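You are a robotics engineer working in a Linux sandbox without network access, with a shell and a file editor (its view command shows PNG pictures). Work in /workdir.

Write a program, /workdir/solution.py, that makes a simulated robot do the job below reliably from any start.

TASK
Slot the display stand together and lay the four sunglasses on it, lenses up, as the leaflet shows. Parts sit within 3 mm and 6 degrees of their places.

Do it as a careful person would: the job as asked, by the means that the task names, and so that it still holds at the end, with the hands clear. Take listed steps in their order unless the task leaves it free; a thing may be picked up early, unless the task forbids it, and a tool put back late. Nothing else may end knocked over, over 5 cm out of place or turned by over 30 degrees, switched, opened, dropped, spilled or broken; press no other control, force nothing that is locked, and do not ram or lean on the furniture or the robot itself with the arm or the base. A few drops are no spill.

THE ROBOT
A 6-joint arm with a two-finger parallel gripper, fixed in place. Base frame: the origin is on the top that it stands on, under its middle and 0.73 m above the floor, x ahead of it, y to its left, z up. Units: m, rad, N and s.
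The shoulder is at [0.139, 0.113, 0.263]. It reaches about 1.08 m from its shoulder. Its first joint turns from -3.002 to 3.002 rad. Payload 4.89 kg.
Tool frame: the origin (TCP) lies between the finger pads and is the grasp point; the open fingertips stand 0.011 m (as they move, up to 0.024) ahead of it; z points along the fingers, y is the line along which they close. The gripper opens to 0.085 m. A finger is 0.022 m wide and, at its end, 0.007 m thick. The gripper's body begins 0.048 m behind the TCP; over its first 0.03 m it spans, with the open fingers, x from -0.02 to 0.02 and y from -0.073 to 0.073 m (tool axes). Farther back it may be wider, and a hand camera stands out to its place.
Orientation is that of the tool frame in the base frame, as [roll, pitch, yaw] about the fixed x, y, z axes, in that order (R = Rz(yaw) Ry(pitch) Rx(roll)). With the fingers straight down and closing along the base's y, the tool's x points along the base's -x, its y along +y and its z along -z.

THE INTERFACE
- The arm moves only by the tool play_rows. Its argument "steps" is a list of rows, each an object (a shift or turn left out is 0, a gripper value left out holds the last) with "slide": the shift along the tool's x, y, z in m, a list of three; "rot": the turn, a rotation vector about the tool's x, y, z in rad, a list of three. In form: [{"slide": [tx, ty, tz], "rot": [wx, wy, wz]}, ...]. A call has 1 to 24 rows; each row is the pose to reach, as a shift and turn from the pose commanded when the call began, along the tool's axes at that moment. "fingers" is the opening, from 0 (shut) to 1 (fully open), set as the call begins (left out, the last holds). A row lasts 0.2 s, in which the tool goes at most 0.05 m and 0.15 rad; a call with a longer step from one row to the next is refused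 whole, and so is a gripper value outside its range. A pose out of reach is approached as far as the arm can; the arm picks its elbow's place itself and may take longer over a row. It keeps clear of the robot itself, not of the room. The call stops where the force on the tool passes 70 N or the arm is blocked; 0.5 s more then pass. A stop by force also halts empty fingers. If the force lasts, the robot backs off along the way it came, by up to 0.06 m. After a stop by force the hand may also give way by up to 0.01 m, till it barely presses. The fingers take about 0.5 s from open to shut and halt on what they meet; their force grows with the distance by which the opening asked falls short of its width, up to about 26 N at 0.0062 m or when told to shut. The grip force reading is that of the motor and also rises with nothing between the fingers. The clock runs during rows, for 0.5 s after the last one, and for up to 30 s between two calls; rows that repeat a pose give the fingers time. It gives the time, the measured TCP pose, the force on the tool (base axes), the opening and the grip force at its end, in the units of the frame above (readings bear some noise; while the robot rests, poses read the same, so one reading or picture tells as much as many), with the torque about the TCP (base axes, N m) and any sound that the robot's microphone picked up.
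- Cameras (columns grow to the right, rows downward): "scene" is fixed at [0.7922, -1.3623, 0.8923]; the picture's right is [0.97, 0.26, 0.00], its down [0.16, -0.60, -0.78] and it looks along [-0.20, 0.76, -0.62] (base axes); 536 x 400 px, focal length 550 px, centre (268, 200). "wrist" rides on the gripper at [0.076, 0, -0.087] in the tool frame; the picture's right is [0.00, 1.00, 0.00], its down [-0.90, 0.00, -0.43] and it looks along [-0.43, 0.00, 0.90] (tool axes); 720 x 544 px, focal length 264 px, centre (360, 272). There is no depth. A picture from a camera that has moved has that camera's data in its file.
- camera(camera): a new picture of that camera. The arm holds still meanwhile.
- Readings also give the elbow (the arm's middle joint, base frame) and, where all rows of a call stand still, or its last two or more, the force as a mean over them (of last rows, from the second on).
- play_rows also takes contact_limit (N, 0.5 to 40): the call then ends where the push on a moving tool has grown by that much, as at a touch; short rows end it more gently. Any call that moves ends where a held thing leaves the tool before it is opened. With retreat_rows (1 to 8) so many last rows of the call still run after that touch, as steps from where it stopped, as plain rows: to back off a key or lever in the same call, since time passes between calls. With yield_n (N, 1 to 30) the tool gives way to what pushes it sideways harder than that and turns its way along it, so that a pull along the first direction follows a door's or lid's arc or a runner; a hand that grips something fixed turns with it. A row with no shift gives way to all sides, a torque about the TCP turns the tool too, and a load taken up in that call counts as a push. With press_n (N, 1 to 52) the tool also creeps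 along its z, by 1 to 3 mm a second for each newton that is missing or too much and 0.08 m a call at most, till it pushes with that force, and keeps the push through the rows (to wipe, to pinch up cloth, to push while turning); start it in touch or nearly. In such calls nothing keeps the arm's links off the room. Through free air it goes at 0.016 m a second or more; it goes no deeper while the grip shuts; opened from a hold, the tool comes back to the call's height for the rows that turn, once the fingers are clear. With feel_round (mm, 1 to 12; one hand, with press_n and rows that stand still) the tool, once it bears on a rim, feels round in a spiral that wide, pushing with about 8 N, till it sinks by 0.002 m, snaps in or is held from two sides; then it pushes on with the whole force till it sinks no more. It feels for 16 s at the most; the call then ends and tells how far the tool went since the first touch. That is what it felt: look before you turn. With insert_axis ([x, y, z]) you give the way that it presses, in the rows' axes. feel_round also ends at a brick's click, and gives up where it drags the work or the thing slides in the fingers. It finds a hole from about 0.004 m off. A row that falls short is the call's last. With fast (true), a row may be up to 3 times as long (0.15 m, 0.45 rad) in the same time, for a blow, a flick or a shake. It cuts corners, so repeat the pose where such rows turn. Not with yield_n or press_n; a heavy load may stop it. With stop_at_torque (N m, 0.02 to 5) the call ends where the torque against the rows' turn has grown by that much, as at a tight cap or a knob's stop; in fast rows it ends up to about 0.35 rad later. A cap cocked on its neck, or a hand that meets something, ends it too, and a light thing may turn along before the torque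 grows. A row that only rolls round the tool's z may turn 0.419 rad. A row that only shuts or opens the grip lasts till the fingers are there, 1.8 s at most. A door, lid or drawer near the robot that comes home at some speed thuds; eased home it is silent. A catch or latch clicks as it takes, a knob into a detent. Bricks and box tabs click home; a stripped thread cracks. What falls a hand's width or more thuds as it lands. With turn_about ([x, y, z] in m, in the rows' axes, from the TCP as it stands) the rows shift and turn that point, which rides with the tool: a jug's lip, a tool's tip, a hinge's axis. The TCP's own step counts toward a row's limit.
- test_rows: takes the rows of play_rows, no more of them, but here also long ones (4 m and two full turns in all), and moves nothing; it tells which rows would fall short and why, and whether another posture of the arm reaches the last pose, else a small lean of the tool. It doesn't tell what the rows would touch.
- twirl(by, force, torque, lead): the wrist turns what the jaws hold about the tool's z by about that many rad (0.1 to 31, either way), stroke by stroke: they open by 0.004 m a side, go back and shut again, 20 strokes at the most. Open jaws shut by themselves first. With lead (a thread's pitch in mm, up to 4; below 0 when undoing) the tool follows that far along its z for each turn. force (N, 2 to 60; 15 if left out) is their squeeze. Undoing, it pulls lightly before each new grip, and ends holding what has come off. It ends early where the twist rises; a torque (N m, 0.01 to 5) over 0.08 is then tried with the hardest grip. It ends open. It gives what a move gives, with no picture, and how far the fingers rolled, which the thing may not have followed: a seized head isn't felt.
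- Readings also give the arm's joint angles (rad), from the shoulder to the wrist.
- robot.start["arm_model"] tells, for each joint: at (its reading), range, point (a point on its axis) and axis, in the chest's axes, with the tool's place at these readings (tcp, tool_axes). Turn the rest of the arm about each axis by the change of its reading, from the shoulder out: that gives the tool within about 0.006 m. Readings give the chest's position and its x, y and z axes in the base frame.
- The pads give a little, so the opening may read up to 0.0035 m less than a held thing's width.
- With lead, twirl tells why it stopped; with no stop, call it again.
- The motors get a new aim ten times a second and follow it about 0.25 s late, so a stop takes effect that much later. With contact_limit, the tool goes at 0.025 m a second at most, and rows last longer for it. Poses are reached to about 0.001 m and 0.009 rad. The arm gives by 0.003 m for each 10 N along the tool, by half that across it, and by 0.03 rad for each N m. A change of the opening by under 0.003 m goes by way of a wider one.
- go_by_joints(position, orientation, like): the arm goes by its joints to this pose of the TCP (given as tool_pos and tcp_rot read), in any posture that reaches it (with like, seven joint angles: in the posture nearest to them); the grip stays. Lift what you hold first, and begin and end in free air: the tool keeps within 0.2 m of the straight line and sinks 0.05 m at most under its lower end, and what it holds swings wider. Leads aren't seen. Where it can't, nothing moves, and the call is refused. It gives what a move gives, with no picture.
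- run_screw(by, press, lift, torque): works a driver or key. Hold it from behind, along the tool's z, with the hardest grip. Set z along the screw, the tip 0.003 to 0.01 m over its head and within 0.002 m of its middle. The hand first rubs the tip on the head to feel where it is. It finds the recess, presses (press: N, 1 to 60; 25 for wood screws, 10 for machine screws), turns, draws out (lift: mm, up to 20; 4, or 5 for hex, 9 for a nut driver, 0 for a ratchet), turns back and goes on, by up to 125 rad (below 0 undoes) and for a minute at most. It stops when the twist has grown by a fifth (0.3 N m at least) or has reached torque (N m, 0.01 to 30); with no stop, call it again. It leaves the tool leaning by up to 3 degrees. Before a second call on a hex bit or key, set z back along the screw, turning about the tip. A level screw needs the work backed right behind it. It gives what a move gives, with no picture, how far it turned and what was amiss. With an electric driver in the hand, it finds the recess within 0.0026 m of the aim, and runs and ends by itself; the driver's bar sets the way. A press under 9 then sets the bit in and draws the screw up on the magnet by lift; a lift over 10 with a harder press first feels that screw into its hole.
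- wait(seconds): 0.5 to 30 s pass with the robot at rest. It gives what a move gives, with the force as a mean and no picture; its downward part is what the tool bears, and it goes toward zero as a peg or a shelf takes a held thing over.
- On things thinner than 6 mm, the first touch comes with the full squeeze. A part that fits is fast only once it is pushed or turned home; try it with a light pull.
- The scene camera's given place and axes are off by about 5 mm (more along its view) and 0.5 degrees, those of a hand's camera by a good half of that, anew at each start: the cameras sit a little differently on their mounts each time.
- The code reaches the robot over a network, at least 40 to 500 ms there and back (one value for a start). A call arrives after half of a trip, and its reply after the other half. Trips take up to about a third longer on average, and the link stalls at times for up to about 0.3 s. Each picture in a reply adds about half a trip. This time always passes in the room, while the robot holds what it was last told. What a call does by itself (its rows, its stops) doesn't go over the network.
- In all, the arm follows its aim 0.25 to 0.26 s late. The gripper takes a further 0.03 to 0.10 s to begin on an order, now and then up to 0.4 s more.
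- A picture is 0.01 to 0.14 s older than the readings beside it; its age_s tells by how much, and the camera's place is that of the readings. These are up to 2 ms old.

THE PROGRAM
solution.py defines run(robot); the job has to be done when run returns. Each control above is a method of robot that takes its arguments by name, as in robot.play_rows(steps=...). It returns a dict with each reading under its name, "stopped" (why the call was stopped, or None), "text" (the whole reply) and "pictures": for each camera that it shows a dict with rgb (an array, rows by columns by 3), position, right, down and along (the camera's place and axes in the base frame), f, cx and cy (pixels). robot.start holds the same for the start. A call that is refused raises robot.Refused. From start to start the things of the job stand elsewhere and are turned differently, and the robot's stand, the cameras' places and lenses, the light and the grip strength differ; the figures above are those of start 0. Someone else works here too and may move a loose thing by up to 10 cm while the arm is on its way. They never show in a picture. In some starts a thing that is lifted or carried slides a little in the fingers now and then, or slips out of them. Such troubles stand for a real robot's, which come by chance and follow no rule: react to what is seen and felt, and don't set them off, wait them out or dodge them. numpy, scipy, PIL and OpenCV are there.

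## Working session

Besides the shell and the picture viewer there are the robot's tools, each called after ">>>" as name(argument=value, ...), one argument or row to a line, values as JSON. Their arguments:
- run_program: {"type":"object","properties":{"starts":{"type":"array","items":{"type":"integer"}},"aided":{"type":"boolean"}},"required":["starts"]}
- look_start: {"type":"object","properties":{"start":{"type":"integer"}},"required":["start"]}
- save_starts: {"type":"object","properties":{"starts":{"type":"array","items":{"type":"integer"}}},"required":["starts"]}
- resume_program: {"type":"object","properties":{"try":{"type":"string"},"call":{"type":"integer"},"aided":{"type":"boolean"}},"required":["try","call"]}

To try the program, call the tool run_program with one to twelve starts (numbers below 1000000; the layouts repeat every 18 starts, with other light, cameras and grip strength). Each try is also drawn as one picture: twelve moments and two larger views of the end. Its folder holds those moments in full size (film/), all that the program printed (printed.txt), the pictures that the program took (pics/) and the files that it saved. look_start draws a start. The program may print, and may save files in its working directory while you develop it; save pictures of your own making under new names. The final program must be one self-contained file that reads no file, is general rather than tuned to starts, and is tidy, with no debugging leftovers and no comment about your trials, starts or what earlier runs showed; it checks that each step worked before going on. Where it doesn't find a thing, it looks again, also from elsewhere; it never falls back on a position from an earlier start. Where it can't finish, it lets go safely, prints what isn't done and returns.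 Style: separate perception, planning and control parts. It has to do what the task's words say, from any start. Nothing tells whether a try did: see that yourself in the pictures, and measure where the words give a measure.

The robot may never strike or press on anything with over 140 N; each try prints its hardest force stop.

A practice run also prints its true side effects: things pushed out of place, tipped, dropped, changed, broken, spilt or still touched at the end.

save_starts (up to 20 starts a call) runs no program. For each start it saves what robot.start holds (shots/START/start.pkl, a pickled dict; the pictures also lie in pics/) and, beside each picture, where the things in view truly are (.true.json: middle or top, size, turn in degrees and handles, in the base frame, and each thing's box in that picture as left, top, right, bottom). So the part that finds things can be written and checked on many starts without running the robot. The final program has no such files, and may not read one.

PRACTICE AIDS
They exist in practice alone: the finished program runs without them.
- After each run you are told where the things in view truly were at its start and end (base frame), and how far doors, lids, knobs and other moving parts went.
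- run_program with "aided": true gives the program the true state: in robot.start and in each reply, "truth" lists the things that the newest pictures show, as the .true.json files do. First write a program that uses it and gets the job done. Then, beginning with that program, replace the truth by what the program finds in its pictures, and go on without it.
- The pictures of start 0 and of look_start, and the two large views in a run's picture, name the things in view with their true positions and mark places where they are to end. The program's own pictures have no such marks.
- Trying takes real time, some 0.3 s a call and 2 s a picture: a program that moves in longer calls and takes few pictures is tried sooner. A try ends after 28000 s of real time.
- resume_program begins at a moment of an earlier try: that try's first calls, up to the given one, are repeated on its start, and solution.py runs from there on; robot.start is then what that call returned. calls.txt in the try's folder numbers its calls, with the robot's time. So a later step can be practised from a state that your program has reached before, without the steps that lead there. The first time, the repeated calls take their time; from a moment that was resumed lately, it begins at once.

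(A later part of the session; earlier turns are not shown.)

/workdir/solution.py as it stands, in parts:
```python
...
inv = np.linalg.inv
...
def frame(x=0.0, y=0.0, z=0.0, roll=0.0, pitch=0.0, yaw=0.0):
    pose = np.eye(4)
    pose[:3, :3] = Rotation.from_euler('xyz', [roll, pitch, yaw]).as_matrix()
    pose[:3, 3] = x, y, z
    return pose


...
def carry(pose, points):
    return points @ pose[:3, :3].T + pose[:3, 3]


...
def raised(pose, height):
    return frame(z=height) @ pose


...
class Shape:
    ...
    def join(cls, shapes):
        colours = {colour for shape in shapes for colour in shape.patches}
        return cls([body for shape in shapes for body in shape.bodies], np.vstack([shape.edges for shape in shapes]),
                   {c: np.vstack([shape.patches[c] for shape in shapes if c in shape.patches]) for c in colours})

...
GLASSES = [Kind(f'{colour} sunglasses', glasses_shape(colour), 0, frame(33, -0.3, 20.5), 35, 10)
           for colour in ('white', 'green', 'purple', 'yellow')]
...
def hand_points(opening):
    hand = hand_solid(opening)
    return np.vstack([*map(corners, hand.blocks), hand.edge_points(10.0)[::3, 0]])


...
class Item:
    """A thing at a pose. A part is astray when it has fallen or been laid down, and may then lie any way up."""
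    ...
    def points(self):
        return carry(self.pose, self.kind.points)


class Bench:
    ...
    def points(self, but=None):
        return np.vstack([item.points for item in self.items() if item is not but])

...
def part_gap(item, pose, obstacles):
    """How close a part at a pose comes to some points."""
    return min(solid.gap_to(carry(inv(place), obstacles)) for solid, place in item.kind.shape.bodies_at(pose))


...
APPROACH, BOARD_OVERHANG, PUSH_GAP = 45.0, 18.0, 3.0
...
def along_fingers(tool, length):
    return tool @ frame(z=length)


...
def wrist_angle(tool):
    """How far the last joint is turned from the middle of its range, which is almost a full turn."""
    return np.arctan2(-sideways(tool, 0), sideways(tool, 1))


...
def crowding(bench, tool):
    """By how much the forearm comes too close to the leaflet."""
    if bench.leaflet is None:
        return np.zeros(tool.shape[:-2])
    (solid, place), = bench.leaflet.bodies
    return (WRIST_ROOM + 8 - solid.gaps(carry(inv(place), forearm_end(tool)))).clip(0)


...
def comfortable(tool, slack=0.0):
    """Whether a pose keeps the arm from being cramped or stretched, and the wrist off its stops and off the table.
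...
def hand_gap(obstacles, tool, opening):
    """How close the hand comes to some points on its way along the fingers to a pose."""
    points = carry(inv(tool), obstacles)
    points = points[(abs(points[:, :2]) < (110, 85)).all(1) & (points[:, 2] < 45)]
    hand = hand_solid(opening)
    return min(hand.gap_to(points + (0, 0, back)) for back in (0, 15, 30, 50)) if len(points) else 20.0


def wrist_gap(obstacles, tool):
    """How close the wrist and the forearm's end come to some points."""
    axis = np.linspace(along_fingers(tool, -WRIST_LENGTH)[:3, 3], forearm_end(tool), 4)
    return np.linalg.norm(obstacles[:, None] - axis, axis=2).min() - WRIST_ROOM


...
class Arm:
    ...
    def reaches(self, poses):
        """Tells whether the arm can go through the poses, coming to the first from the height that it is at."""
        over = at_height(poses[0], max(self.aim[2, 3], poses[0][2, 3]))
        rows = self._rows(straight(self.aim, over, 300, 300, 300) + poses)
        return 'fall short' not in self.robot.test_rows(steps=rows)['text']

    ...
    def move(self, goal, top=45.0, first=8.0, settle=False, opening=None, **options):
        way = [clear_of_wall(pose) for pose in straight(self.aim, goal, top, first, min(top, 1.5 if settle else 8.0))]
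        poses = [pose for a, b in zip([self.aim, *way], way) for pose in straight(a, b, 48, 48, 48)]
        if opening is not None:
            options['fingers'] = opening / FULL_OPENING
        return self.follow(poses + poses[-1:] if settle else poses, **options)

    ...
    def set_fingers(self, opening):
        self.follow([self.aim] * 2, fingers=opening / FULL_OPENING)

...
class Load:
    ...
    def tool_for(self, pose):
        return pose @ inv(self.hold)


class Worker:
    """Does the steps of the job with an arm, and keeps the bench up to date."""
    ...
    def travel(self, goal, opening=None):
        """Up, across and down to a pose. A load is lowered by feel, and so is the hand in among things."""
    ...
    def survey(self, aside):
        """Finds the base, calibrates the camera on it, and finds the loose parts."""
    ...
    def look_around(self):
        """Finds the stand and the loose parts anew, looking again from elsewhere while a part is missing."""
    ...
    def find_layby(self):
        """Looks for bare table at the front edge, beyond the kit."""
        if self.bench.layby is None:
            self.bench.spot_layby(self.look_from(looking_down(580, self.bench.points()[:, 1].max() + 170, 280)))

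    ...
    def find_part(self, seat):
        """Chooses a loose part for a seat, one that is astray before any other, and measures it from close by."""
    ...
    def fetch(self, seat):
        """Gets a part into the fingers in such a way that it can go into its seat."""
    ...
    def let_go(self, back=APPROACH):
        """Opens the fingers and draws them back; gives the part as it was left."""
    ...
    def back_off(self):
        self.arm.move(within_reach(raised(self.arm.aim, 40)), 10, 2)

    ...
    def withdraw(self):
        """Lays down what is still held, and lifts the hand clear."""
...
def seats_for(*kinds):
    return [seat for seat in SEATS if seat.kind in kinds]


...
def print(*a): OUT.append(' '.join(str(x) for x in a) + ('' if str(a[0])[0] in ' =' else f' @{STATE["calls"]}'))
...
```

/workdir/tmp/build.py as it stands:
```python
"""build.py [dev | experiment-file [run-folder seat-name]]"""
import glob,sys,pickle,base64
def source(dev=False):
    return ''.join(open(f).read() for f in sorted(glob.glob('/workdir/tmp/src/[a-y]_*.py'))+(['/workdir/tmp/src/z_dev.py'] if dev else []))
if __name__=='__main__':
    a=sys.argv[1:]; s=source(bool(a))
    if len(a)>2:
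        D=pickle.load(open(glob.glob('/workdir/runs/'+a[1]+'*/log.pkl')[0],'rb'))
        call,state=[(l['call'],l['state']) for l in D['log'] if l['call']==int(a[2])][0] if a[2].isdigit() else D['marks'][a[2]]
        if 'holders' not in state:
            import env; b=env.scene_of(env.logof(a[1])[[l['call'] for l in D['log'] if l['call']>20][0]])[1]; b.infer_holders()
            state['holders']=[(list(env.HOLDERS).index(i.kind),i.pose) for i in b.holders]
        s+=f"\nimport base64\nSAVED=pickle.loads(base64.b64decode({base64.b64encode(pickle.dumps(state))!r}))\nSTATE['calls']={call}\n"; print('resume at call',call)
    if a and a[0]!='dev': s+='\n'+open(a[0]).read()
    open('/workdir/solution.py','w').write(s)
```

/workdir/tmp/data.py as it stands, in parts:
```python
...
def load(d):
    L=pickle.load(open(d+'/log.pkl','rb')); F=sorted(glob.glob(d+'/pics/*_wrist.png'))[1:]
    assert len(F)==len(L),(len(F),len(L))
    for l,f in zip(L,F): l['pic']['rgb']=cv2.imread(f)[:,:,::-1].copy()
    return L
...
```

```bash
cd /workdir/tmp; cat src/a_geometry.py
```

```text
"""Slots the display stand together and lays the four sunglasses on it.

Lengths are millimetres, angles radians, and a pose is a 4x4 matrix. The stand's own frame has its origin on the
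table under the middle of the base, x towards the lowest step, y across the steps and z up.
"""
import copy
import functools
import itertools

import cv2
import numpy as np
from scipy.interpolate import CubicSpline
from scipy.spatial.transform import Rotation

inv = np.linalg.inv


# ======================================================================================================================
# Geometry
# ======================================================================================================================

def frame(x=0.0, y=0.0, z=0.0, roll=0.0, pitch=0.0, yaw=0.0):
    pose = np.eye(4)
    pose[:3, :3] = Rotation.from_euler('xyz', [roll, pitch, yaw]).as_matrix()
    pose[:3, 3] = x, y, z
    return pose


def motion(twist):
    """The pose given by a shift and a rotation vector, or one for each row of them."""
    twist = np.asarray(twist, float)
    pose = np.tile(np.eye(4), (*twist.shape[:-1], 1, 1))
    pose[..., :3, :3] = Rotation.from_rotvec(twist[..., 3:]).as_matrix()
    pose[..., :3, 3] = twist[..., :3]
    return pose


def twist_of(pose):
    return np.r_[pose[:3, 3], Rotation.from_matrix(pose[:3, :3]).as_rotvec()]


def carry(pose, points):
    return points @ pose[:3, :3].T + pose[:3, 3]


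def heading(pose):
    return np.arctan2(pose[1, 0], pose[0, 0])


def raised(pose, height):
    return frame(z=height) @ pose


def wrapped(angle, about=0.0):
    return (angle - about + np.pi) % (2 * np.pi) - np.pi + about


def distance(a, b):
    return np.linalg.norm(a[:3, 3] - b[:3, 3])


def box(x, y, z):
    """A box as its lowest and highest corner. A single number stands for a span of that size about zero."""
    return np.array([sorted(s) if np.ndim(s) else (-s / 2, s / 2) for s in (x, y, z)], float).T


def span(middle, size):
    return middle - size / 2, middle + size / 2


def pairs(x, y):
    """The four points that are mirror images of one another."""
    return list(itertools.product((x, -x), (y, -y)))


def corners(block):
    return np.array(list(itertools.product(*block.T)))


def ticks(low, high, spacing, margin):
    margin = min(margin, 0.4 * (high - low))
    return np.linspace(low + margin, high - margin, max(2, int((high - low - 2 * margin) / spacing) + 1))


class Solid:
    """Disjoint blocks with disjoint pockets cut into them."""

    def __init__(self, blocks, pockets=()):
        self.blocks = np.array(blocks)
        self.boxes = np.array([*blocks, *pockets])
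        self.signs = np.r_[np.ones(len(blocks)), -np.ones(len(pockets))]
        self.bounds = np.array([self.blocks[:, 0].min(0), self.blocks[:, 1].max(0)])

    def contains(self, points):
        points = points[:, None]
        return ((points > self.boxes[:, 0]) & (points < self.boxes[:, 1])).all(2) @ self.signs > 0

    def thickness_between(self, eye, points):
        """How much material lies on the straight way from the eye to each point."""
        rays = points - eye
        bounds = (self.boxes - eye)[None] / np.where(abs(rays) < 1e-9, 1e-9, rays)[:, None, None]
        enter, leave = bounds.min(2).max(2).clip(0, 1), bounds.max(2).min(2).clip(0, 1)
        return (leave - enter).clip(0) @ self.signs * np.linalg.norm(rays, axis=1)

    def gaps(self, points):
        """The distance of each point from the blocks, negative inside."""
        points = points[..., None, :]
        outside = np.maximum(self.blocks[:, 0] - points, points - self.blocks[:, 1])
        return (np.linalg.norm(outside.clip(0), axis=-1) + outside.max(-1).clip(None, 0)).min(-1)

    def gap_to(self, points):
        return self.gaps(points).min(initial=np.inf)

    def edge_points(self, spacing=3.0):
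        """Points on the edges as rows of (place, direction, normal of one face, normal of the other)."""
        rows, unit = [], np.eye(3)
        quadrants = list(itertools.product((-1, 1), repeat=2))
        for block, axis, (i, j) in itertools.product(self.boxes, range(3), itertools.product((0, 1), repeat=2)):
            a, b = (axis + 1) % 3, (axis + 2) % 3
            places = (ticks(*block[:, axis], spacing, 1.5)[:, None] * unit[axis]
                      + block[i, a] * unit[a] + block[j, b] * unit[b])
            filled = np.array([self.contains(places + 0.01 * (s * unit[a] + t * unit[b])) for s, t in quadrants]).T
            for place, around in zip(places, filled):
                if around.sum() == 1:
                    s, t = quadrants[around.argmax()]
                    rows.append((place, unit[axis], -s * unit[a], -t * unit[b]))
        return np.array(rows)

    def face_points(self, spacing=8.0, margin=2.5):
        """Points on the faces as rows of (place, normal)."""
        rows = []
        for block, axis, side in itertools.product(self.blocks, range(3), (0, 1)):
            normal = np.eye(3)[axis] * (2 * side - 1)
            axes = [[block[side, k]] if k == axis else ticks(*block[:, k], spacing, margin) for k in range(3)]
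            places = np.array(list(itertools.product(*axes)))
            bare = self.contains(places - 0.01 * normal) & ~self.contains(places + 0.01 * normal)
            rows += [(place, normal) for place in places[bare]]
        return np.array(rows)

    def surface(self):
        return np.vstack([self.edge_points(5.0)[:, 0], self.face_points()[:, 0]])


class Hull(Solid):
    """A solid that encloses a thing roughly, and so does not hide what lies within it."""

    def thickness_between(self, eye, points):
        return super().thickness_between(eye, points) * (self.gaps(points) > 3)


class Relief:
    """The greatest height of some points within a margin round each spot of the table."""

    CELL, CORNER, SIZE = 5, (-300, -1200), 300

    def __init__(self, points, margin, least=0):
        heights = np.full((self.SIZE, self.SIZE), least, np.float32)
        np.maximum.at(heights, self._cells(points), points[:, 2])
        self.heights = cv2.dilate(heights, np.ones((2 * margin // self.CELL + 1,) * 2, np.uint8))

    def _cells(self, points):
        cells = ((points[..., :2] - self.CORNER) / self.CELL).astype(int).clip(0, self.SIZE - 1)
        return cells[..., 0], cells[..., 1]

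    def clearances(self, points):
        return points[..., 2] - self.heights[self._cells(points)]

    def carries(self, points, slack):
        """For each of many sets of points, whether those that touch the relief lie all round their middle."""
        angles = np.arange(8) * np.pi / 4
        reach = (points - points.mean(1, keepdims=True))[..., :2] @ np.float32([np.cos(angles), np.sin(angles)])
        touching = self.clearances(points) < slack
        return ((reach > -slack) & touching[..., None]).any(1).all(1) & (points[..., 2].min(1) > -slack)


class Shape:
    """What a thing looks like: its bodies as (solid, place) pairs, its edges, and patches of known colour."""

    def __init__(self, bodies, edges, patches):
        self.bodies, self.edges, self.patches = bodies, edges, patches

    @classmethod
    def plain(cls, solid, colour):
        return cls([(solid, np.eye(4))], solid.edge_points(), {colour: solid.face_points()})

    @classmethod
    def join(cls, shapes):
        colours = {colour for shape in shapes for colour in shape.patches}
        return cls([body for shape in shapes for body in shape.bodies], np.vstack([shape.edges for shape in shapes]),
                   {c: np.vstack([shape.patches[c] for shape in shapes if c in shape.patches]) for c in colours})

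    def bodies_at(self, pose):
        return [(solid, pose @ place) for solid, place in self.bodies]

    def at(self, pose):
        def moved(rows):
            rows = rows @ pose[:3, :3].T
            rows[:, 0] += pose[:3, 3]
            return rows

        return Shape(self.bodies_at(pose), moved(self.edges),
                     {colour: moved(rows) for colour, rows in self.patches.items()})


# ======================================================================================================================
# The kit
# ======================================================================================================================

STEPS = range(4)
STEP_DEPTH, STEP_RISE, LOWEST_STEP = 63.0, 22.0, 38.0
BASE_TOP, POCKET_FLOOR = 18.0, 4.0
CHEEK_X, CHEEK_Y, POST_X, POST_Y = 10.0, 50.0, -133.1, 72.0
NOTCH_X, TAB_X = 120.5, 91.4
GLASSES_AT_REST = frame(z=13, pitch=-0.075)


def step_top(step):
    return LOWEST_STEP + STEP_RISE * step


def base_shape():
    depth = POCKET_FLOOR, BASE_TOP
    grooves = [box(span(CHEEK_X, 257.5), span(side * CHEEK_Y, 6.8), depth) for side in (-1, 1)]
    holes = [box(span(POST_X, 14.8), span(side * POST_Y, 14.8), depth) for side in (-1, 1)]
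    return Shape.plain(Solid([box(296, 180, (0, BASE_TOP))], grooves + holes), 'walnut')


def cheek_shape():
    blocks, notches = [], []
    for step in STEPS:
        back, top = STEP_DEPTH * step, step_top(step) - 57
        blocks.append(box((127.9 - back, -128 if step == 3 else 127.9 - back - STEP_DEPTH), 6, (-53, top)))
        blocks.append(box(span(TAB_X - back, 16), 6, (top, top + 5.5)))
        notches.append(box(span(NOTCH_X - back, 6.8), 6, (top - 7, top)))
    return Shape.plain(Solid(blocks, notches), 'birch')


def sign_shape():
    """The sign, as long as its rounded corners make it look from above."""
    solid = Solid([box(188.4, 4, 100)], [box(span(side * POST_Y, 14.8), 4, (-50, -41)) for side in (-1, 1)])
    faces = solid.face_points()
    beside_mirror = (abs(faces[:, 0, 0]) > 66) | (faces[:, 0, 2] > 46)
    return Shape([(solid, np.eye(4))], solid.edge_points(), {'teal': faces[beside_mirror]})


def glasses_shape(colour):
    """Folded sunglasses at rest on the plane z = 0, lenses up: x along the frame, y from the brow to the nose."""
    lens = np.array([(11, -5), (11.5, 3.2), (15.4, 11.3), (24.8, 15.3), (38.6, 15.6), (51.8, 11.9), (56.8, 0.9),
                     (56.5, -7.5), (52.3, -11.2), (42, -12.6), (28, -12.5), (15.6, -11.3)])
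    rim = np.array([(7, -6.1), (8.9, 3.9), (13.7, 13.2), (24.4, 17.5), (38.9, 17.8), (53.2, 13.7), (59.4, 1.5),
                    (60.5, -8.9), (54.2, -16.3), (42.3, -18.3), (27.7, -18.3), (13.4, -16.2)])
    temples = np.array([[(-66, -10.5, 1), (0, -9, 1), (24, -6, 1), (38, 0, 1.5), (56, 16, 2.5)],
                        [(66, -10.5, 13), (0, -8.5, 6.5), (-24, -6, 4), (-38, 0, 2.5), (-56, 16, 1.5)]])

    def both_sides(outline, at):
        x, y = CubicSpline(np.arange(13), np.vstack([outline, outline[:1]]), bc_type='periodic')(at).T
        z = 8.6 - 0.017 * y - 2.5 * (x / 50) ** 2
        return carry(GLASSES_AT_REST, np.vstack([np.c_[side * x, y, z] for side in (-1, 1)]))

    def rows(places, *directions):
        return np.stack(np.broadcast_arrays(places, *directions), 1)

    around, brow, up = np.arange(0, 12, 0.25), np.arange(8.25, 11, 0.25), GLASSES_AT_REST[:3, 2]
    places, ahead = (np.vstack([both_sides(lens, around + d), both_sides(rim, brow + d)]) for d in (0, 0.01))
    tangents = (ahead - places) / np.linalg.norm(ahead - places, axis=1, keepdims=True)
    band = both_sides((lens + rim) / 2, np.r_[around[::3], brow])
    glass = both_sides(0.7 * lens + 0.3 * lens.mean(0), around[::4])
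    folded = np.vstack([np.linspace(a, b, 8) for temple in temples for a, b in itertools.pairwise(temple)])
    beside_temples = np.linalg.norm((glass[:, None] - folded)[..., :2], axis=2).min(1) > 5
    front = Hull([box(121, (-18.3, 17.7), (2, 7)), *(box(span(x, 8), (-13, -7), (-5, 4)) for x in (-64.5, 64.5))])
    back = Hull([box(133, (-13, -5), (0, 7)), *(box(span(x, 26), (-5, 17), (0, 4)) for x in (-45, 45))])
    return Shape([(front, GLASSES_AT_REST), (back, np.eye(4))],
                 np.vstack([rows(places, tangents, up, up), rows(places - 3.9 * up, tangents, -up, -up)]),
                 {colour: np.vstack([rows(band, up), rows(np.vstack([band - 2.7 * up, folded]), -up)]),
                  'black': np.vstack([rows(glass, up), rows(glass[beside_temples] - 2 * up, -up)])})


def rail_shape():
    notches = [box(span(side * CHEEK_Y, 6.8), 6, (-14, -7)) for side in (-1, 1)]
    return Shape.plain(Solid([box(156, 6, 28)], notches), 'teal')


def board_shape():
    slots = [box(span(side * CHEEK_Y, 7), 17, 6) for side in (-1, 1)]
    return Shape.plain(Solid([box(156, 50, 6)], slots), 'birch')


def post_shape():
    return Shape.plain(Solid([box(13.6, 13.6, 145)], [box(4.8, 13.6, (54.5, 72.5))]), 'walnut')


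HALF_TURNS = {'x': frame(roll=np.pi), 'y': frame(pitch=np.pi), 'z': frame(yaw=np.pi)}


class Kind:
    """A sort of thing.

    A part waits with its origin at rest_height, is held across a width along the y axis of the grip frame, and sinks
    by joint_depth when it is slotted in. It is the same after half a turn about each axis named in symmetry.
    """

    def __init__(self, name, shape, rest_height=0.0, grip=None, width=0.0, joint_depth=0.0, symmetry='',
                 in_holder=False):
        self.name, self.shape, self.rest_height = name, shape, rest_height
        self.grip, self.width, self.joint_depth, self.in_holder = grip, width, joint_depth, in_holder
        self.turns = [np.eye(4)] + [HALF_TURNS[axis] for axis in symmetry]
        self.points = np.vstack([carry(place, solid.surface()) for solid, place in shape.bodies])
        self.middle, self.size = self.points.mean(0), np.ptp(self.points, axis=0)


BASE = Kind('base', base_shape())
CHEEK = Kind('cheek', cheek_shape(), 57, frame(-26, 0, 32), 6, 14, in_holder=True)
RAIL = Kind('rail', rail_shape(), 18, frame(z=20.5), 6, 14, 'z', in_holder=True)
BOARD = Kind('board', board_shape(), 15, frame(76, 0, 15.5), 50, 16, 'zxy')
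POST = Kind('post', post_shape(), 74.5, frame(z=62, yaw=-np.pi / 2), 14, 14, 'z', in_holder=True)
SIGN = Kind('sign', sign_shape(), 54, frame(z=42), 4, 27, 'z', in_holder=True)
GLASSES = [Kind(f'{colour} sunglasses', glasses_shape(colour), 0, frame(33, -0.3, 20.5), 35, 10)
           for colour in ('white', 'green', 'purple', 'yellow')]


def holder(*blocks):
    return Kind('holder', Shape.plain(Solid(blocks), 'beech'))


# The things in which the parts come, each with the places of its parts.
HOLDERS = {
    holder(box(340, 60, (0, 12))): {RAIL: pairs(86, 18)},
    holder(*(box(340, span(y, 28), (0, 12)) for y in (-40, 40)),
           *(box(span(x, 12), 52, (0, 6)) for x in (-148, 148))): {BOARD: pairs(93, 40)},
    holder(box((-150, 191), (-46, 52), (0, 16))):
        {CHEEK: [(0, -33.5), (0, 2.5)], SIGN: [(18, 38.7)], POST: [(172.7, -28), (172.7, 28)]},
}
LEAFLET = Kind('leaflet', Shape.plain(Solid([box((-1, 0), 420, (0, 297))]), 'paper').at(frame(pitch=-np.pi / 6)))
TABLE_RIM = Shape.plain(Solid([box((-80, 0), 500, (-0.1, 0))]), 'grey')
TABLE_RIM.edges = TABLE_RIM.edges[TABLE_RIM.edges[:, 0, 0] == 0]


class Seat:
    """Where a part belongs in the stand's frame, and the seats of the two parts that it is slotted onto."""

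    def __init__(self, name, kind, place, supports=()):
        self.name, self.kind, self.place, self.supports = name, kind, place, supports


def leaflet_seats():
    """All seats, in the order of the leaflet."""
    def across(x, step, height):
        return frame(CHEEK_X + x - STEP_DEPTH * step, 0, step_top(step) + height, yaw=-np.pi / 2)

    sides = ('first', 1), ('second', -1)
    cheeks = [Seat(f'{name} cheek', CHEEK, frame(CHEEK_X, side * CHEEK_Y, 57)) for name, side in sides]
    rails = [Seat(f'rail of step {step + 1}', RAIL, across(NOTCH_X, step, 0), cheeks) for step in STEPS]
    boards = [Seat(f'board of step {step + 1}', BOARD, across(TAB_X, step, 3), cheeks) for step in STEPS]
    posts = [Seat(f'{name} post', POST, frame(POST_X, side * POST_Y, 76.5)) for name, side in sides]
    sign = Seat('sign', SIGN, frame(POST_X, 0, 172, yaw=-np.pi / 2), posts)
    glasses = [Seat(kind.name, kind, across(TAB_X, step, 6)) for step, kind in enumerate(GLASSES)]
    return [*cheeks, *rails, *boards, *posts, sign, *glasses]


SEATS = leaflet_seats()
KINDS = list(dict.fromkeys(seat.kind for seat in SEATS))
```

```bash
cd /workdir/tmp; cat src/c_bench.py
```

```text
WORK_AREA = frame(400, -370), (260, 470)
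HOLDER_LEVEL = Solid([box(4000, 4000, (0, 19))]), np.eye(4)
CERTAIN, PLAUSIBLE = 0.55, 0.35


class Setback(Exception):
    """A step did not go as planned."""


class Item:
    """A thing at a pose. A part is astray when it has fallen or been laid down, and may then lie any way up."""

    def __init__(self, kind, pose, astray=False):
        self.kind, self.pose, self.astray, self.seen = kind, pose, astray, True

    @property
    def middle(self):
        return carry(self.pose, self.kind.middle)

    @property
    def lengthwise(self):
        """A level frame at its middle, with x along its length."""
        x, y, _ = self.pose[:3, self.kind.size.argmax()]
        return frame(*self.middle, yaw=np.arctan2(y, x))

    @property
    def bodies(self):
        return self.kind.shape.bodies_at(self.pose)

    @property
    def points(self):
        return carry(self.pose, self.kind.points)


class Bench:
    """Where everything is, as last seen."""

    def __init__(self):
        self.base = None
        self.fitted = {}
        self.loose = []
        self.holders = []
        self.leaflet = None
        self.layby = None

    def items(self):
        return [item for item in (self.base, *self.fitted.values(), *self.loose, *self.holders, self.leaflet) if item]

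    def points(self, but=None):
        return np.vstack([item.points for item in self.items() if item is not but])

    def missing(self, kind):
        """How many parts of a kind are neither fitted nor known to lie somewhere."""
        return sum(seat.kind is kind for seat in SEATS) - sum(item.kind is kind for item in self.items())

    def bodies(self, but=None):
        return [body for item in self.items() if item is not but for body in item.bodies]

    def remove(self, item):
        self.loose = [other for other in self.loose if other is not item]
        self.fitted = {seat: other for seat, other in self.fitted.items() if other is not item}

    def spot_base(self, view):
        learn_colour_cast(view, ((200, -750), (550, -50)))
        fits = search(BASE.shape, frame(400, -400), [view], (220, 300, 0, 0, 0, np.pi), count=6)
        if not fits or fits[0].score < 0.15:
            raise Setback('the base is not in view')
        self.base = Item(BASE, fits[0].pose)

    def calibrate(self, turned, others):
        """Fits the base and the camera's mount together, from views with the tool turned different ways and others."""
        camera, views = turned[0].camera, turned + others
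        camera.correction = np.eye(4)
        seen = [search(BASE.shape, self.base.pose, [view], (25, 25, 0, 0, 0, 0.03), count=3) for view in turned]
        if not all(seen):
            raise Setback('the base is not in view')
        equations = np.vstack([np.c_[np.eye(2), -view.tool[:2, :2]] for view in turned])
        middle_and_shift = np.linalg.lstsq(equations, np.concatenate([fits[0].pose[:2, 3] for fits in seen]), None)[0]
        results = []
        for turn in (0, np.pi):
            camera.correction = inv(NOMINAL_MOUNT) @ frame(*middle_and_shift[2:]) @ NOMINAL_MOUNT
            fit = refine(BASE.shape, frame(*middle_and_shift[:2], yaw=heading(self.base.pose) + turn), views,
                         (10, 10, 0, 0, 0, 0.05), reaches=(10, 7, 4, 2.5, 1.5, 1.5), calibrate=True)
            results.append((fit, camera.correction))
        fit, camera.correction = max(results, key=lambda result: result[0].support)
        self.base.pose = fit.pose
        if any(refine(BASE.shape, fit.pose, [view], np.zeros(6), reaches=(1.5,)).support < 0.85 for view in turned):
            raise Setback('the views of the base disagree')

    def is_new(self, kind, pose):
        """Whether a part at a pose would be another than those of its kind that are known."""
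        return not any((abs((inv(item.pose) @ pose)[:3, 3]) < 0.8 * kind.size + 10).all()
                       for item in self.items() if item.kind is kind)

    def is_taken(self, kind, pose, but=None):
        """Whether a part at a pose would have its middle within another of its kind."""
        return any(solid.gap_to(carry(inv(place) @ pose, kind.middle)) < 2
                   for item in self.items() if item.kind is kind and item is not but for solid, place in item.bodies)

    def upright_fits(self, kind, views, turn):
        """Fits of parts that wait the right way up anywhere in the work area, lengthwise give or take a turn."""
        middle, extent = WORK_AREA
        return search(kind.shape, raised(middle, kind.rest_height), views, (*extent, 0, 0, 0, turn),
                      [HOLDER_LEVEL] * kind.in_holder, 2 * self.missing(kind) + 4)

    def spot_loose(self, kind, views):
        """Finds the parts of a kind as they are laid out: lengthwise, or turned any way if they stand in no holder."""
        for turn, least in [(0.45, CERTAIN)] if kind.in_holder else [(0.45, 0.65), (np.pi, CERTAIN)]:
            for fit in self.upright_fits(kind, views, turn) if self.missing(kind) else []:
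                if self.missing(kind) and fit.good(least) and self.is_new(kind, fit.pose):
                    self.loose.append(Item(kind, fit.pose))

    def confirm_loose(self, views):
        """Forgets the loose parts that are plainly not where they were."""
        for item in self.loose:
            kind = item.kind
            others = self.bodies(but=item) if item.astray else [HOLDER_LEVEL] * kind.in_holder
            fit = refine(kind.shape, item.pose, views, (1, 1, 0, 0, 0, 0.01), others)
            if not fit.good(0.45):
                self.remove(item)

    def fallen_fits(self, kind, views, region, but=None):
        """Fits of a part that rests any way up within a region, away from the known things of its colour."""
        others = [item for item in self.items() if item is not but]
        alike = [body for item in others if item.kind.shape.patches.keys() & kind.shape.patches for body in item.bodies]
        fits = search_any_way_up(kind.shape, views, region, Relief(self.points(but), 10), alike, self.bodies(but))
        return [fit for fit in fits if not self.is_taken(kind, fit.pose, but)]

    def spot_missing(self, kind, views):
        """Looks for one more part of a kind, which may lie anywhere and any way up; tells whether it was found."""
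        points = self.points()
        front, left = (points[:, 0].max() + 18, 450) if self.layby is None else self.layby[:2, 3] + (0, 280)
        fallen = self.fallen_fits(kind, views, box((100, front), (points[:, 1].min() - 45, left), (0, 130)))
        upright = [fit for fit in self.upright_fits(kind, views, 0.45 if kind.in_holder else np.pi)
                   if self.is_new(kind, fit.pose)]
        fits = [fit for fit in fallen + upright if fit.good(0.5) and fit.visible > 60]
        if fits:
            fit = max(fits, key=lambda fit: fit.score - 0.1 * (fit in fallen))
            self.loose.append(Item(kind, fit.pose, astray=fit in fallen))
        return bool(fits)

    def spot_leaflet(self, views):
        """Looks for the leaflet, which stands behind the base; tells whether it was found."""
        behind = frame(*self.base.pose[:2, 3] - (250, 60))
        fits = search(LEAFLET.shape, behind, views, (100, 120, 0, 0, 0, 0.45), self.bodies(), 6)
        if fits and fits[0].good(CERTAIN):
            self.leaflet = Item(LEAFLET, fits[0].pose)
        return self.leaflet is not None

    def infer_holders(self):
        """Each holder lies where it accounts for the most parts."""
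        for kind, places in HOLDERS.items():
            parts = [item for item in self.loose if item.kind in places]

            def votes(pose):
                return sum(np.linalg.norm((inv(pose) @ part.pose)[:2, 3] - places[part.kind], axis=1).min() < 4
                           for part in parts)

            poses = [frame(*part.pose[:2, 3], yaw=heading(part.pose) + turn) @ frame(-x, -y)
                     for part in parts for x, y in places[part.kind] for turn in (0, np.pi)]
            self.holders += [Item(kind, max(poses, key=votes))] if poses else []

    def spot_layby(self, view):
        """Finds the table's front edge, and the bare stretch along it that is nearest to the stand.

        The lay-by's frame has its origin on the edge, and x pointing out over the floor.
        """
        fits = search(TABLE_RIM, frame(*view.tool[:2, 3]), [view], (200, 0, 0, 0, 0, 0.2), self.bodies(), 4)
        edges = [fit.pose for fit in fits if fit.good(CERTAIN)]
        area = np.array(list(itertools.product(range(-230, -10, 5), range(-150, 151, 5), [0])))
        for edge, along in itertools.product(sorted(edges, key=lambda edge: -edge[0, 3]), range(-200, 300, 10)):
            points = carry(edge @ frame(y=along), area)
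            shown = view.visible(points, [])
            bare = view.colour_match('grey', view.index(view.project(points[shown])))
            if shown.mean() > 0.7 and bare.mean() > 0.97:
                self.layby = edge @ frame(y=along + 20)
                return
        raise Setback('there is no room to lay a part down')

    def examine(self, item, views):
        """Measures a part that is astray; tells whether it is there. Its ends or sides may have been mixed up."""
        kind, others = item.kind, self.bodies(but=item)
        middle = frame(*kind.points.min(0) + kind.size / 2)
        turns = [np.eye(4), *HALF_TURNS.values()]
        turns += [turn @ frame(yaw=np.pi / 2) for turn in turns if kind is POST]
        found = search(kind.shape.at(inv(item.lengthwise) @ item.pose), item.lengthwise, views,
                       (12, 12, 8, 0, 0, 0.08), others, 2, ANY_WAY)
        guesses = [item.pose] + [fit.pose @ inv(item.lengthwise) @ item.pose for fit in found[:1]]
        region = np.array([item.points.min(0) - 30, item.points.max(0) + 30]).clip((-np.inf, -np.inf, 0))
        guesses += [fit.pose for fit in self.fallen_fits(kind, views, region, item)[:1]]
        fits = [refine(kind.shape, guess @ middle @ turn @ inv(middle), views, ANY_WAY, others, (5, 3, 2, 1.5))
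                for guess in guesses for turn in turns]
        fit = max(fits, key=lambda fit: fit.score - self.is_taken(kind, fit.pose, item))
        doubt = 0.04 if kind in GLASSES or part_gap(item, fit.pose, self.points(but=item)) < 5 else 0.2
        fit = max([fit, *resting_fits(kind, fit.pose, views, others)], key=lambda f: f.score - doubt * (f is fit))
        there = fit.good(CERTAIN) and not self.is_taken(kind, fit.pose, item)
        if there:
            item.pose = fit.pose
        return there

    def locate(self, item, views):
        """Measures a loose part near its last place; tells whether it is there."""
        kind, turn = item.kind, 0.2
        if kind is POST:
            self.align_with_rack(item)
            turn = 0.0
        others = [body for other in self.items() if other.kind is not kind for body in other.bodies]
        others += [HOLDER_LEVEL] * kind.in_holder
        freedom = 5, 5, 0.3, 0.02, 0.002, 0.01 + turn / 5
        fits = search(kind.shape, item.pose, views, (20, 24, 0, 0, 0, turn), others, 6, freedom)
        fits.append(refine_lengthwise(kind.shape, item.pose, views, freedom, others))
        fit = max(fits, key=lambda fit: fit.score)
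        if fit.good(CERTAIN):
            item.pose = fit.pose
        return fit.good(CERTAIN)

    def still_there(self, item, view):
        freedom = 3, 3, 1, 0.02, 0.02, 0.03
        fit = refine(item.kind.shape, item.pose, [view], freedom, self.bodies(but=item), (5, 3, 1.5))
        return fit.good(CERTAIN) and distance(fit.pose, item.pose) < 3

    def align_with_rack(self, post):
        """A post is too slim to show its heading well, but stands square to the sign in the same rack."""
        for sign in self.loose:
            if sign.kind is SIGN:
                post.pose = post.pose @ frame(yaw=wrapped(2 * (heading(sign.pose) - heading(post.pose))) / 2)

    def find_stand(self, views):
        """Looks for the stand within a hand's length of its last place."""
        shape = self.stand_shape()
        fits = [refine(shape, self.base.pose, views, (3, 3, 0, 0, 0, 0.02))]
        if fits[0].support < 0.75:
            fits += search(shape, self.base.pose, views, (130, 130, 0, 0, 0, 0.6), count=4)
        fit = max(fits, key=lambda fit: fit.support)
        if fit.support < CERTAIN:
            raise Setback('the stand is not in view')
        self.shift_stand(fit.pose)

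    def stand_shape(self, but=None):
        return Shape.join([item.kind.shape.at(inv(self.base.pose) @ item.pose)
                           for item in (self.base, *self.fitted.values()) if item is not but])

    def follow_stand(self, views, others=(), but=None):
        """Measures the stand, which may have slid on the table."""
        others = [body for item in (*self.loose, but) if item for body in item.bodies] + list(others)
        fit = refine(self.stand_shape(but), self.base.pose, views, (3, 3, 0, 0, 0, 0.02), others, (5, 3, 2, 1.5))
        if fit.support < CERTAIN:
            raise Setback('the stand is not where it was')
        self.shift_stand(fit.pose)

    def shift_stand(self, pose):
        shift = pose @ inv(self.base.pose)
        for item in (self.base, *self.fitted.values()):
            item.pose = shift @ item.pose

    def follow_supports(self, seat, views, others=()):
        """Measures the parts that a seat lies on, which have some play in their slots."""
        for item in [self.fitted[support] for support in seat.supports] or [self.base]:
            freedom = {BASE: (0.5, 0.5, 0, 0, 0, 0.002), CHEEK: (0.7, 0.5, 0, 0.01, 0, 0.002),
                       POST: (0.7, 0.7, 0, 0.01, 0.01, 0.02)}[item.kind]
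            fit = refine(item.kind.shape, item.pose, views, freedom, self.bodies(but=item) + list(others))
            if fit.score > PLAUSIBLE:
                item.pose = fit.pose

    def target(self, seat):
        """The pose in which a part fits the stand as it now is."""
        if not seat.supports:
            return self.base.pose @ seat.place
        x, _, z = seat.place[:3, 3]
        first, second = (carry(self.fitted[support].pose @ inv(support.place), np.array([x, support.place[1, 3], z]))
                         for support in seat.supports)
        return frame(*(first + second)[:2] / 2, z, yaw=np.arctan2(*(second - first)[1::-1]))

    def upright_target(self, seat):
        """The target, shifted to where its supports do not lean. Cheeks lean only sideways, posts either way."""
        target = self.target(seat)
        along, across = (inv(target) @ self.base.pose @ seat.place)[:2, 3]
        return target @ frame(along, across * (seat.kind is SIGN))

    def measure_held(self, kind, hold, view):
        """The pose of a held part in the tool's frame.

        An upright part is seen end-on, which does not show how far it has slid down. A flat one may also have tipped.
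        """
        shape, others = kind.shape.at(hold), self.bodies()
        fit = refine_lengthwise(shape, view.tool, [view], (1, 0.3, 0.3, 0.005, 0.002, 0.005), others)
        if not kind.in_holder:
            slid = search(shape, along_fingers(view.tool, 4), [view], (8, 0, 8, 0, 0.2, 0), others, 3,
                          (3, 0.3, 3, 0.005, 0.05, 0.005))
            fit = max([fit, *slid[:1]], key=lambda other: other.outline - 0.05 * (other is not fit))
            if fit.outline < 0.4:
                raise Setback(f'the {kind.name} is not as it was in the fingers')
        return inv(view.tool) @ fit.pose @ hold

    def measure_placed(self, seat, views):
        """Measures a part that has been let go at or above its seat; tells whether it sits in it."""
        item, home = self.fitted[seat], self.target(seat)
        kind, others, freedom = item.kind, self.bodies(but=item), (3, 3, 5, 0.03, 0.05, 0.03)
        play = (3, 3, 0, 0.03, 0.01, 0.05) if kind in GLASSES else (1.5, 1.5, 0, 0.01, 0.01 * (kind is POST), 0.02)
        fits = [refine(kind.shape, guess, views, freedom, others) for guess in (home, item.pose)]
        fits += search(kind.shape, raised(home, 6), views, (10, 6, 8, 0, 0.08, 0), others, 2, freedom)
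        guesses = [home, level_with(home, item.pose)] + [home @ frame(y=y) for y in (-2.5, 2.5) if kind in GLASSES]
        seated = max((refine(kind.shape, guess, views, play, others, (4, 2, 1.5)) for guess in guesses),
                     key=lambda fit: fit.score)
        lifted = [fit for fit in fits if fit.score > seated.score + 0.05 and fit.pose[2, 3] > home[2, 3] - 1.5
                  and ((carry(fit.pose, kind.points) - carry(home, kind.points))[:, 2].max() > 2.5
                       or distance(fit.pose, seated.pose) > 4)]
        fit = max([seated, *lifted], key=lambda fit: fit.score)
        item.seen = fit.score > PLAUSIBLE
        if item.seen:
            item.pose = fit.pose
        error = twist_of(inv(self.base.pose @ seat.place) @ fit.pose)
        return item.seen and fit is seated and np.linalg.norm(error[:3]) < 2.2 and np.linalg.norm(error[3:]) < 0.07


def part_gap(item, pose, obstacles):
    """How close a part at a pose comes to some points."""
    return min(solid.gap_to(carry(inv(place), obstacles)) for solid, place in item.kind.shape.bodies_at(pose))


def level_with(home, pose):
    """A pose at the height of home and upright, with the place and heading of another."""
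    return frame(*pose[:2, 3], home[2, 3], yaw=heading(pose))


def squared(kind, pose, axis):
    """A part's pose, tipped about its middle till it rests on the lower of its faces across an axis."""
    up, middle = pose[2, :3], frame(*kind.middle)
    face = np.eye(3)[axis] * np.sign(up[axis])
    face = -GLASSES_AT_REST[:3, 2] if kind in GLASSES and face[2] < 0 else face
    turn = np.cross(face, up) / np.sinc(np.arccos(min(face @ up, 1)) / np.pi)
    return pose @ middle @ motion(np.r_[0, 0, 0, turn]) @ inv(middle)


def resting_fits(kind, pose, views, others):
    """Yields fits of a part that is nearly level, taking it to rest squarely on the table or on a thing near it."""
    up = abs(pose[2, :3])
    pose = squared(kind, pose, up.argmax())
    points, level = carry(pose, kind.points), frame(*pose[:3, 3])
    tops = [carry(place, solid.blocks[:, 1])[:, 2] for solid, place in others
            if solid.gap_to(carry(inv(place), points)) < 5]
    for drop in np.unique(np.concatenate([[0], *tops]).round()) - points[:, 2].min():
        if up.max() > 0.98 and abs(drop) < 5:
            fit = refine(kind.shape.at(inv(level) @ pose), raised(level, drop), views, (3, 3, 0, 0, 0, 0.05), others)
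            fit.pose = fit.pose @ inv(level) @ pose
            yield fit
```

```bash
cd /workdir/tmp; cat > edge.py <<'EOF'
def experiment(robot):
    w = Worker(robot); w.survey(0); arm, bench = w.arm, w.bench
    rng = np.random.default_rng(int(np.asarray(robot.start['pictures']['wrist']['rgb']).sum()))
    seats = seats_for(*GLASSES); res = []
    w.find_layby()
    for n in rng.permutation(4)[:2]:
        seat = seats[n]; kind = seat.kind
        print(f"== {seat.name} call {STATE['calls']}")
        try:
            home = w.find_part(seat).pose.copy(); w.tried = []; w.fetch(seat)
        except Setback as e:
            print(f'pre {e}'); continue
        obstacles = bench.points(); load = arm.load
        for k in range(20000):
            pose = frame(rng.uniform(250, 560), rng.uniform(-600, 250), yaw=rng.uniform(-np.pi, np.pi)) @ frame(roll=rng.uniform(0.85, 1.05))
            pose = raised(pose, 4 - carry(pose, kind.points)[:, 2].min())
            tool = load.tool_for(pose)
            lift = max(0, 3 - carry(tool, hand_points(60))[:, 2].min()); pose, tool = raised(pose, lift), raised(tool, lift)
            if (np.linalg.norm(pose[:2, 3]) > 300 and comfortable(tool) and not crowding(bench, tool) and carry(inv(bench.layby), pose[:3, 3])[0] < -100
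                    and 12 < part_gap(load, pose, obstacles) < 80 and hand_gap(obstacles, tool, 60) > 10 and wrist_gap(obstacles, tool) > 5 and arm.reaches([tool, along_fingers(tool, -APPROACH)])): break
        print('  DROP', STATE['calls'], pose[:3, 3], lift, k)
        w.travel(tool); arm.load = None; arm.set_fingers(60); arm.move(along_fingers(arm.aim, -45), 25, 2)
        c = STATE['calls']; w.tried = []; ok = False
        for attempt in range(6):
            try:
                w.back_off(); w.look_around(); w.fetch(seat); ok = True; break
            except Setback as e: print(f'{seat.name}: {e}')
        res.append(f"{seat.name}:{ok}/{STATE['calls'] - c}")
        if not ok: break
        best = min((home @ frame(yaw=t) for t in (0, np.pi)), key=lambda p: abs(wrist_angle(arm.load.tool_for(p))))
        w.travel(raised(arm.load.tool_for(best), 25)); arm.move(raised(arm.aim, -35), 1.2, 1.2, contact_limit=1.5); w.let_go(); bench.loose.append(Item(kind, best))
    w.withdraw(); print('edge ' + ', '.join(res))
EOF
python3 build.py edge.py; python3 -c "import ast;ast.parse(open('/workdir/solution.py').read())"
```

```text
(no output)
```

>>> run_program(
  starts=[132,133,134,135],
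  aided=true,
)

```text
start 132: the program ran to its end; ended at 731 s after 368 calls; force stops 0; side effects: red lens0 was pushed out of place; picture: runs/063_start132/film.png
truly, at the start (base frame, m): stand base middle [0.3, -0.427, 0.009], turned 95.0 degrees; stepped cheek middle [0.301, -0.137, 0.057], turned 100.0 degrees; forked post middle [0.47, -0.099, 0.075], turned 100.0 degrees; stepped cheek middle [0.294, -0.101, 0.057], turned 100.0 degrees; forked post middle [0.46, -0.043, 0.075], turned 100.0 degrees; mirror sign middle [0.306, -0.061, 0.054], turned -170.0 degrees; front rail middle [0.421, -0.758, 0.018], turned 180.0 degrees; shelf board middle [0.429, -0.653, 0.015], turned -177.0 degrees; white sunglasses middle [0.439, -0.225, 0.013], turned 173.0 degrees; front rail middle [0.249, -0.758, 0.018], turned 180.0 degrees; shelf board middle [0.243, -0.662, 0.015], turned -177.0 degrees; green sunglasses middle [0.246, -0.283, 0.013], turned -173.0 degrees; front rail middle [0.421, -0.722, 0.018], turned 180.0 degrees; shelf board middle [0.425, -0.573, 0.015], turned -177.0 degrees; purple sunglasses middle [0.42, -0.287, 0.013], turned -178.0 degrees; front rail middle [0.249, -0.722, 0.018], turned 180.0 degrees
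truly, at the end (base frame, m): stand base middle [0.3, -0.427, 0.009], turned 95.0 degrees; stepped cheek middle [0.301, -0.137, 0.057], turned 100.0 degrees; forked post middle [0.47, -0.099, 0.075], turned 100.0 degrees; stepped cheek middle [0.294, -0.101, 0.057], turned 100.0 degrees; forked post middle [0.46, -0.043, 0.075], turned 100.0 degrees; mirror sign middle [0.306, -0.061, 0.054], turned -170.0 degrees; front rail middle [0.421, -0.758, 0.018], turned 180.0 degrees; shelf board middle [0.429, -0.653, 0.015], turned -177.0 degrees; white sunglasses middle [0.44, 0.096, 0.013], turned -58.0 degrees; front rail middle [0.249, -0.758, 0.018], turned 180.0 degrees; shelf board middle [0.243, -0.662, 0.015], turned -177.0 degrees; green sunglasses middle [0.312, 0.164, 0.015], turned -74.0 degrees; front rail middle [0.421, -0.722, 0.018], turned 180.0 degrees; shelf board middle [0.425, -0.573, 0.015], turned -177.0 degrees; purple sunglasses middle [0.42, -0.287, 0.013], turned -178.0 degrees; front rail middle [0.249, -0.722, 0.018], turned 180.0 degrees
green sunglasses: the fingers met something on the way to the green sunglasses @232
green sunglasses: the fingers met something on the way to the green sunglasses @277
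green sunglasses: the fingers met something on the way to the green sunglasses @322
green sunglasses: the fingers met something on the way to the green sunglasses @366
edge yellow sunglasses:True/22, green sunglasses:False/283 @368
end calls 368 clock 730.9 cpu 173 @368

start 133: the program ran to its end; ended at 308 s after 104 calls; force stops 0; side effects: none; picture: runs/063_start133/film.png
truly, at the start (base frame, m): stand base middle [0.45, -0.432, 0.009], turned 93.0 degrees; stepped cheek middle [0.353, -0.134, 0.057], turned 95.0 degrees; forked post middle [0.525, -0.112, 0.075], turned 95.0 degrees; stepped cheek middle [0.35, -0.098, 0.057], turned 95.0 degrees; forked post middle [0.52, -0.056, 0.075], turned 95.0 degrees; mirror sign middle [0.365, -0.059, 0.054], turned -175.0 degrees; front rail middle [0.51, -0.756, 0.018], turned -177.0 degrees; shelf board middle [0.527, -0.654, 0.015], turned 179.0 degrees; white sunglasses middle [0.522, -0.201, 0.013], turned -178.0 degrees; front rail middle [0.338, -0.764, 0.018], turned -177.0 degrees; shelf board middle [0.341, -0.652, 0.015], turned 179.0 degrees; green sunglasses middle [0.314, -0.282, 0.013], turned 179.0 degrees; front rail middle [0.508, -0.72, 0.018], turned -177.0 degrees; shelf board middle [0.528, -0.574, 0.015], turned 179.0 degrees; purple sunglasses middle [0.526, -0.287, 0.013], turned 176.0 degrees; front rail middle [0.337, -0.728, 0.018], turned -177.0 degrees
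truly, at the end (base frame, m): stand base middle [0.45, -0.432, 0.009], turned 93.0 degrees; stepped cheek middle [0.353, -0.134, 0.057], turned 95.0 degrees; forked post middle [0.525, -0.112, 0.075], turned 95.0 degrees; stepped cheek middle [0.35, -0.098, 0.057], turned 95.0 degrees; forked post middle [0.52, -0.056, 0.075], turned 95.0 degrees; mirror sign middle [0.365, -0.059, 0.054], turned -175.0 degrees; front rail middle [0.51, -0.756, 0.018], turned -177.0 degrees; shelf board middle [0.527, -0.654, 0.015], turned 179.0 degrees; white sunglasses middle [0.522, -0.201, 0.013], turned -180.0 degrees; front rail middle [0.338, -0.764, 0.018], turned -177.0 degrees; shelf board middle [0.341, -0.652, 0.015], turned 179.0 degrees; green sunglasses middle [0.314, -0.282, 0.013], turned 177.0 degrees; front rail middle [0.508, -0.72, 0.018], turned -177.0 degrees; shelf board middle [0.528, -0.574, 0.015], turned 179.0 degrees; purple sunglasses middle [0.526, -0.287, 0.013], turned 176.0 degrees; front rail middle [0.337, -0.728, 0.018], turned -177.0 degrees
edge white sunglasses:True/19, green sunglasses:True/19 @104
end calls 104 clock 307.8 cpu 66 @104

start 134: the program ran to its end; ended at 300 s after 108 calls; force stops 0; side effects: none; picture: runs/063_start134/film.png
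truly, at the start (base frame, m): stand base middle [0.44, -0.44, 0.009], turned 90.0 degrees; stepped cheek middle [0.421, -0.157, 0.057], turned 90.0 degrees; forked post middle [0.594, -0.149, 0.075], turned 90.0 degrees; stepped cheek middle [0.421, -0.121, 0.057], turned 90.0 degrees; forked post middle [0.594, -0.093, 0.075], turned 90.0 degrees; mirror sign middle [0.439, -0.084, 0.054], turned -180.0 degrees; front rail middle [0.51, -0.76, 0.018], turned 179.0 degrees; shelf board middle [0.542, -0.658, 0.015], turned 179.0 degrees; white sunglasses middle [0.539, -0.22, 0.013], turned -168.0 degrees; front rail middle [0.338, -0.757, 0.018], turned 179.0 degrees; shelf board middle [0.356, -0.654, 0.015], turned 179.0 degrees; green sunglasses middle [0.353, -0.285, 0.013], turned 172.0 degrees; front rail middle [0.51, -0.724, 0.018], turned 179.0 degrees; shelf board middle [0.543, -0.578, 0.015], turned 179.0 degrees; purple sunglasses middle [0.545, -0.289, 0.013], turned 177.0 degrees; front rail middle [0.338, -0.721, 0.018], turned 179.0 degrees
truly, at the end (base frame, m): stand base middle [0.44, -0.44, 0.009], turned 90.0 degrees; stepped cheek middle [0.421, -0.157, 0.057], turned 90.0 degrees; forked post middle [0.594, -0.149, 0.075], turned 90.0 degrees; stepped cheek middle [0.421, -0.121, 0.057], turned 90.0 degrees; forked post middle [0.594, -0.093, 0.075], turned 90.0 degrees; mirror sign middle [0.439, -0.084, 0.054], turned -180.0 degrees; front rail middle [0.51, -0.76, 0.018], turned 179.0 degrees; shelf board middle [0.542, -0.658, 0.015], turned 179.0 degrees; white sunglasses middle [0.539, -0.221, 0.013], turned -170.0 degrees; front rail middle [0.338, -0.757, 0.018], turned 179.0 degrees; shelf board middle [0.356, -0.654,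 0.015], turned 179.0 degrees; green sunglasses middle [0.353, -0.285, 0.013], turned 172.0 degrees; front rail middle [0.51, -0.724, 0.018], turned 179.0 degrees; shelf board middle [0.543, -0.578, 0.015], turned 179.0 degrees; purple sunglasses middle [0.547, -0.289, 0.013], turned 174.0 degrees; front rail middle [0.338, -0.721, 0.018], turned 179.0 degrees
edge purple sunglasses:True/19, white sunglasses:True/20 @108
end calls 108 clock 299.9 cpu 71 @108

start 135: the program ran to its end; ended at 210 s after 78 calls; force stops 0; side effects: none; picture: runs/063_start135/film.png
truly, at the start (base frame, m): stand base middle [0.409, -0.434, 0.009], turned 87.0 degrees; stepped cheek middle [0.326, -0.117, 0.057], turned 89.0 degrees; forked post middle [0.499, -0.111, 0.075], turned 89.0 degrees; stepped cheek middle [0.327, -0.081, 0.057], turned 89.0 degrees; forked post middle [0.5, -0.055, 0.075], turned 89.0 degrees; mirror sign middle [0.345, -0.044, 0.054], turned 179.0 degrees; front rail middle [0.471, -0.758, 0.018], turned 180.0 degrees; shelf board middle [0.495, -0.667, 0.015], turned 180.0 degrees; white sunglasses middle [0.501, -0.19, 0.013], turned 172.0 degrees; front rail middle [0.299, -0.758, 0.018], turned 180.0 degrees; shelf board middle [0.309, -0.666, 0.015], turned 180.0 degrees; green sunglasses middle [0.268, -0.284, 0.013], turned -169.0 degrees; front rail middle [0.471, -0.722, 0.018], turned 180.0 degrees; shelf board middle [0.495, -0.587, 0.015], turned 180.0 degrees; purple sunglasses middle [0.484, -0.288, 0.013], turned 177.0 degrees; front rail middle [0.299, -0.722, 0.018], turned 180.0 degrees
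truly, at the end (base frame, m): stand base middle [0.409, -0.434, 0.009], turned 87.0 degrees; stepped cheek middle [0.326, -0.117, 0.057], turned 89.0 degrees; forked post middle [0.499, -0.111, 0.075], turned 89.0 degrees; stepped cheek middle [0.327, -0.081, 0.057], turned 89.0 degrees; forked post middle [0.5, -0.055, 0.075], turned 89.0 degrees; mirror sign middle [0.345, -0.044, 0.054], turned 179.0 degrees; front rail middle [0.471, -0.758, 0.018], turned 180.0 degrees; shelf board middle [0.495, -0.667, 0.015], turned 180.0 degrees; white sunglasses middle [0.501, -0.19, 0.013], turned 172.0 degrees; front rail middle [0.299, -0.758, 0.018], turned 180.0 degrees; shelf board middle [0.309, -0.666, 0.015], turned 180.0 degrees; green sunglasses middle [0.269, -0.283, 0.013], turned -171.0 degrees; front rail middle [0.471, -0.722, 0.018], turned 180.0 degrees; shelf board middle [0.495, -0.587, 0.015], turned 180.0 degrees; purple sunglasses middle [0.484, -0.288, 0.013], turned 177.0 degrees; front rail middle [0.299, -0.722, 0.018], turned 180.0 degrees
pre the yellow sunglasses slipped out of the fingers @76
edge green sunglasses:True/21 @78
end calls 78 clock 209.5 cpu 52 @78
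```

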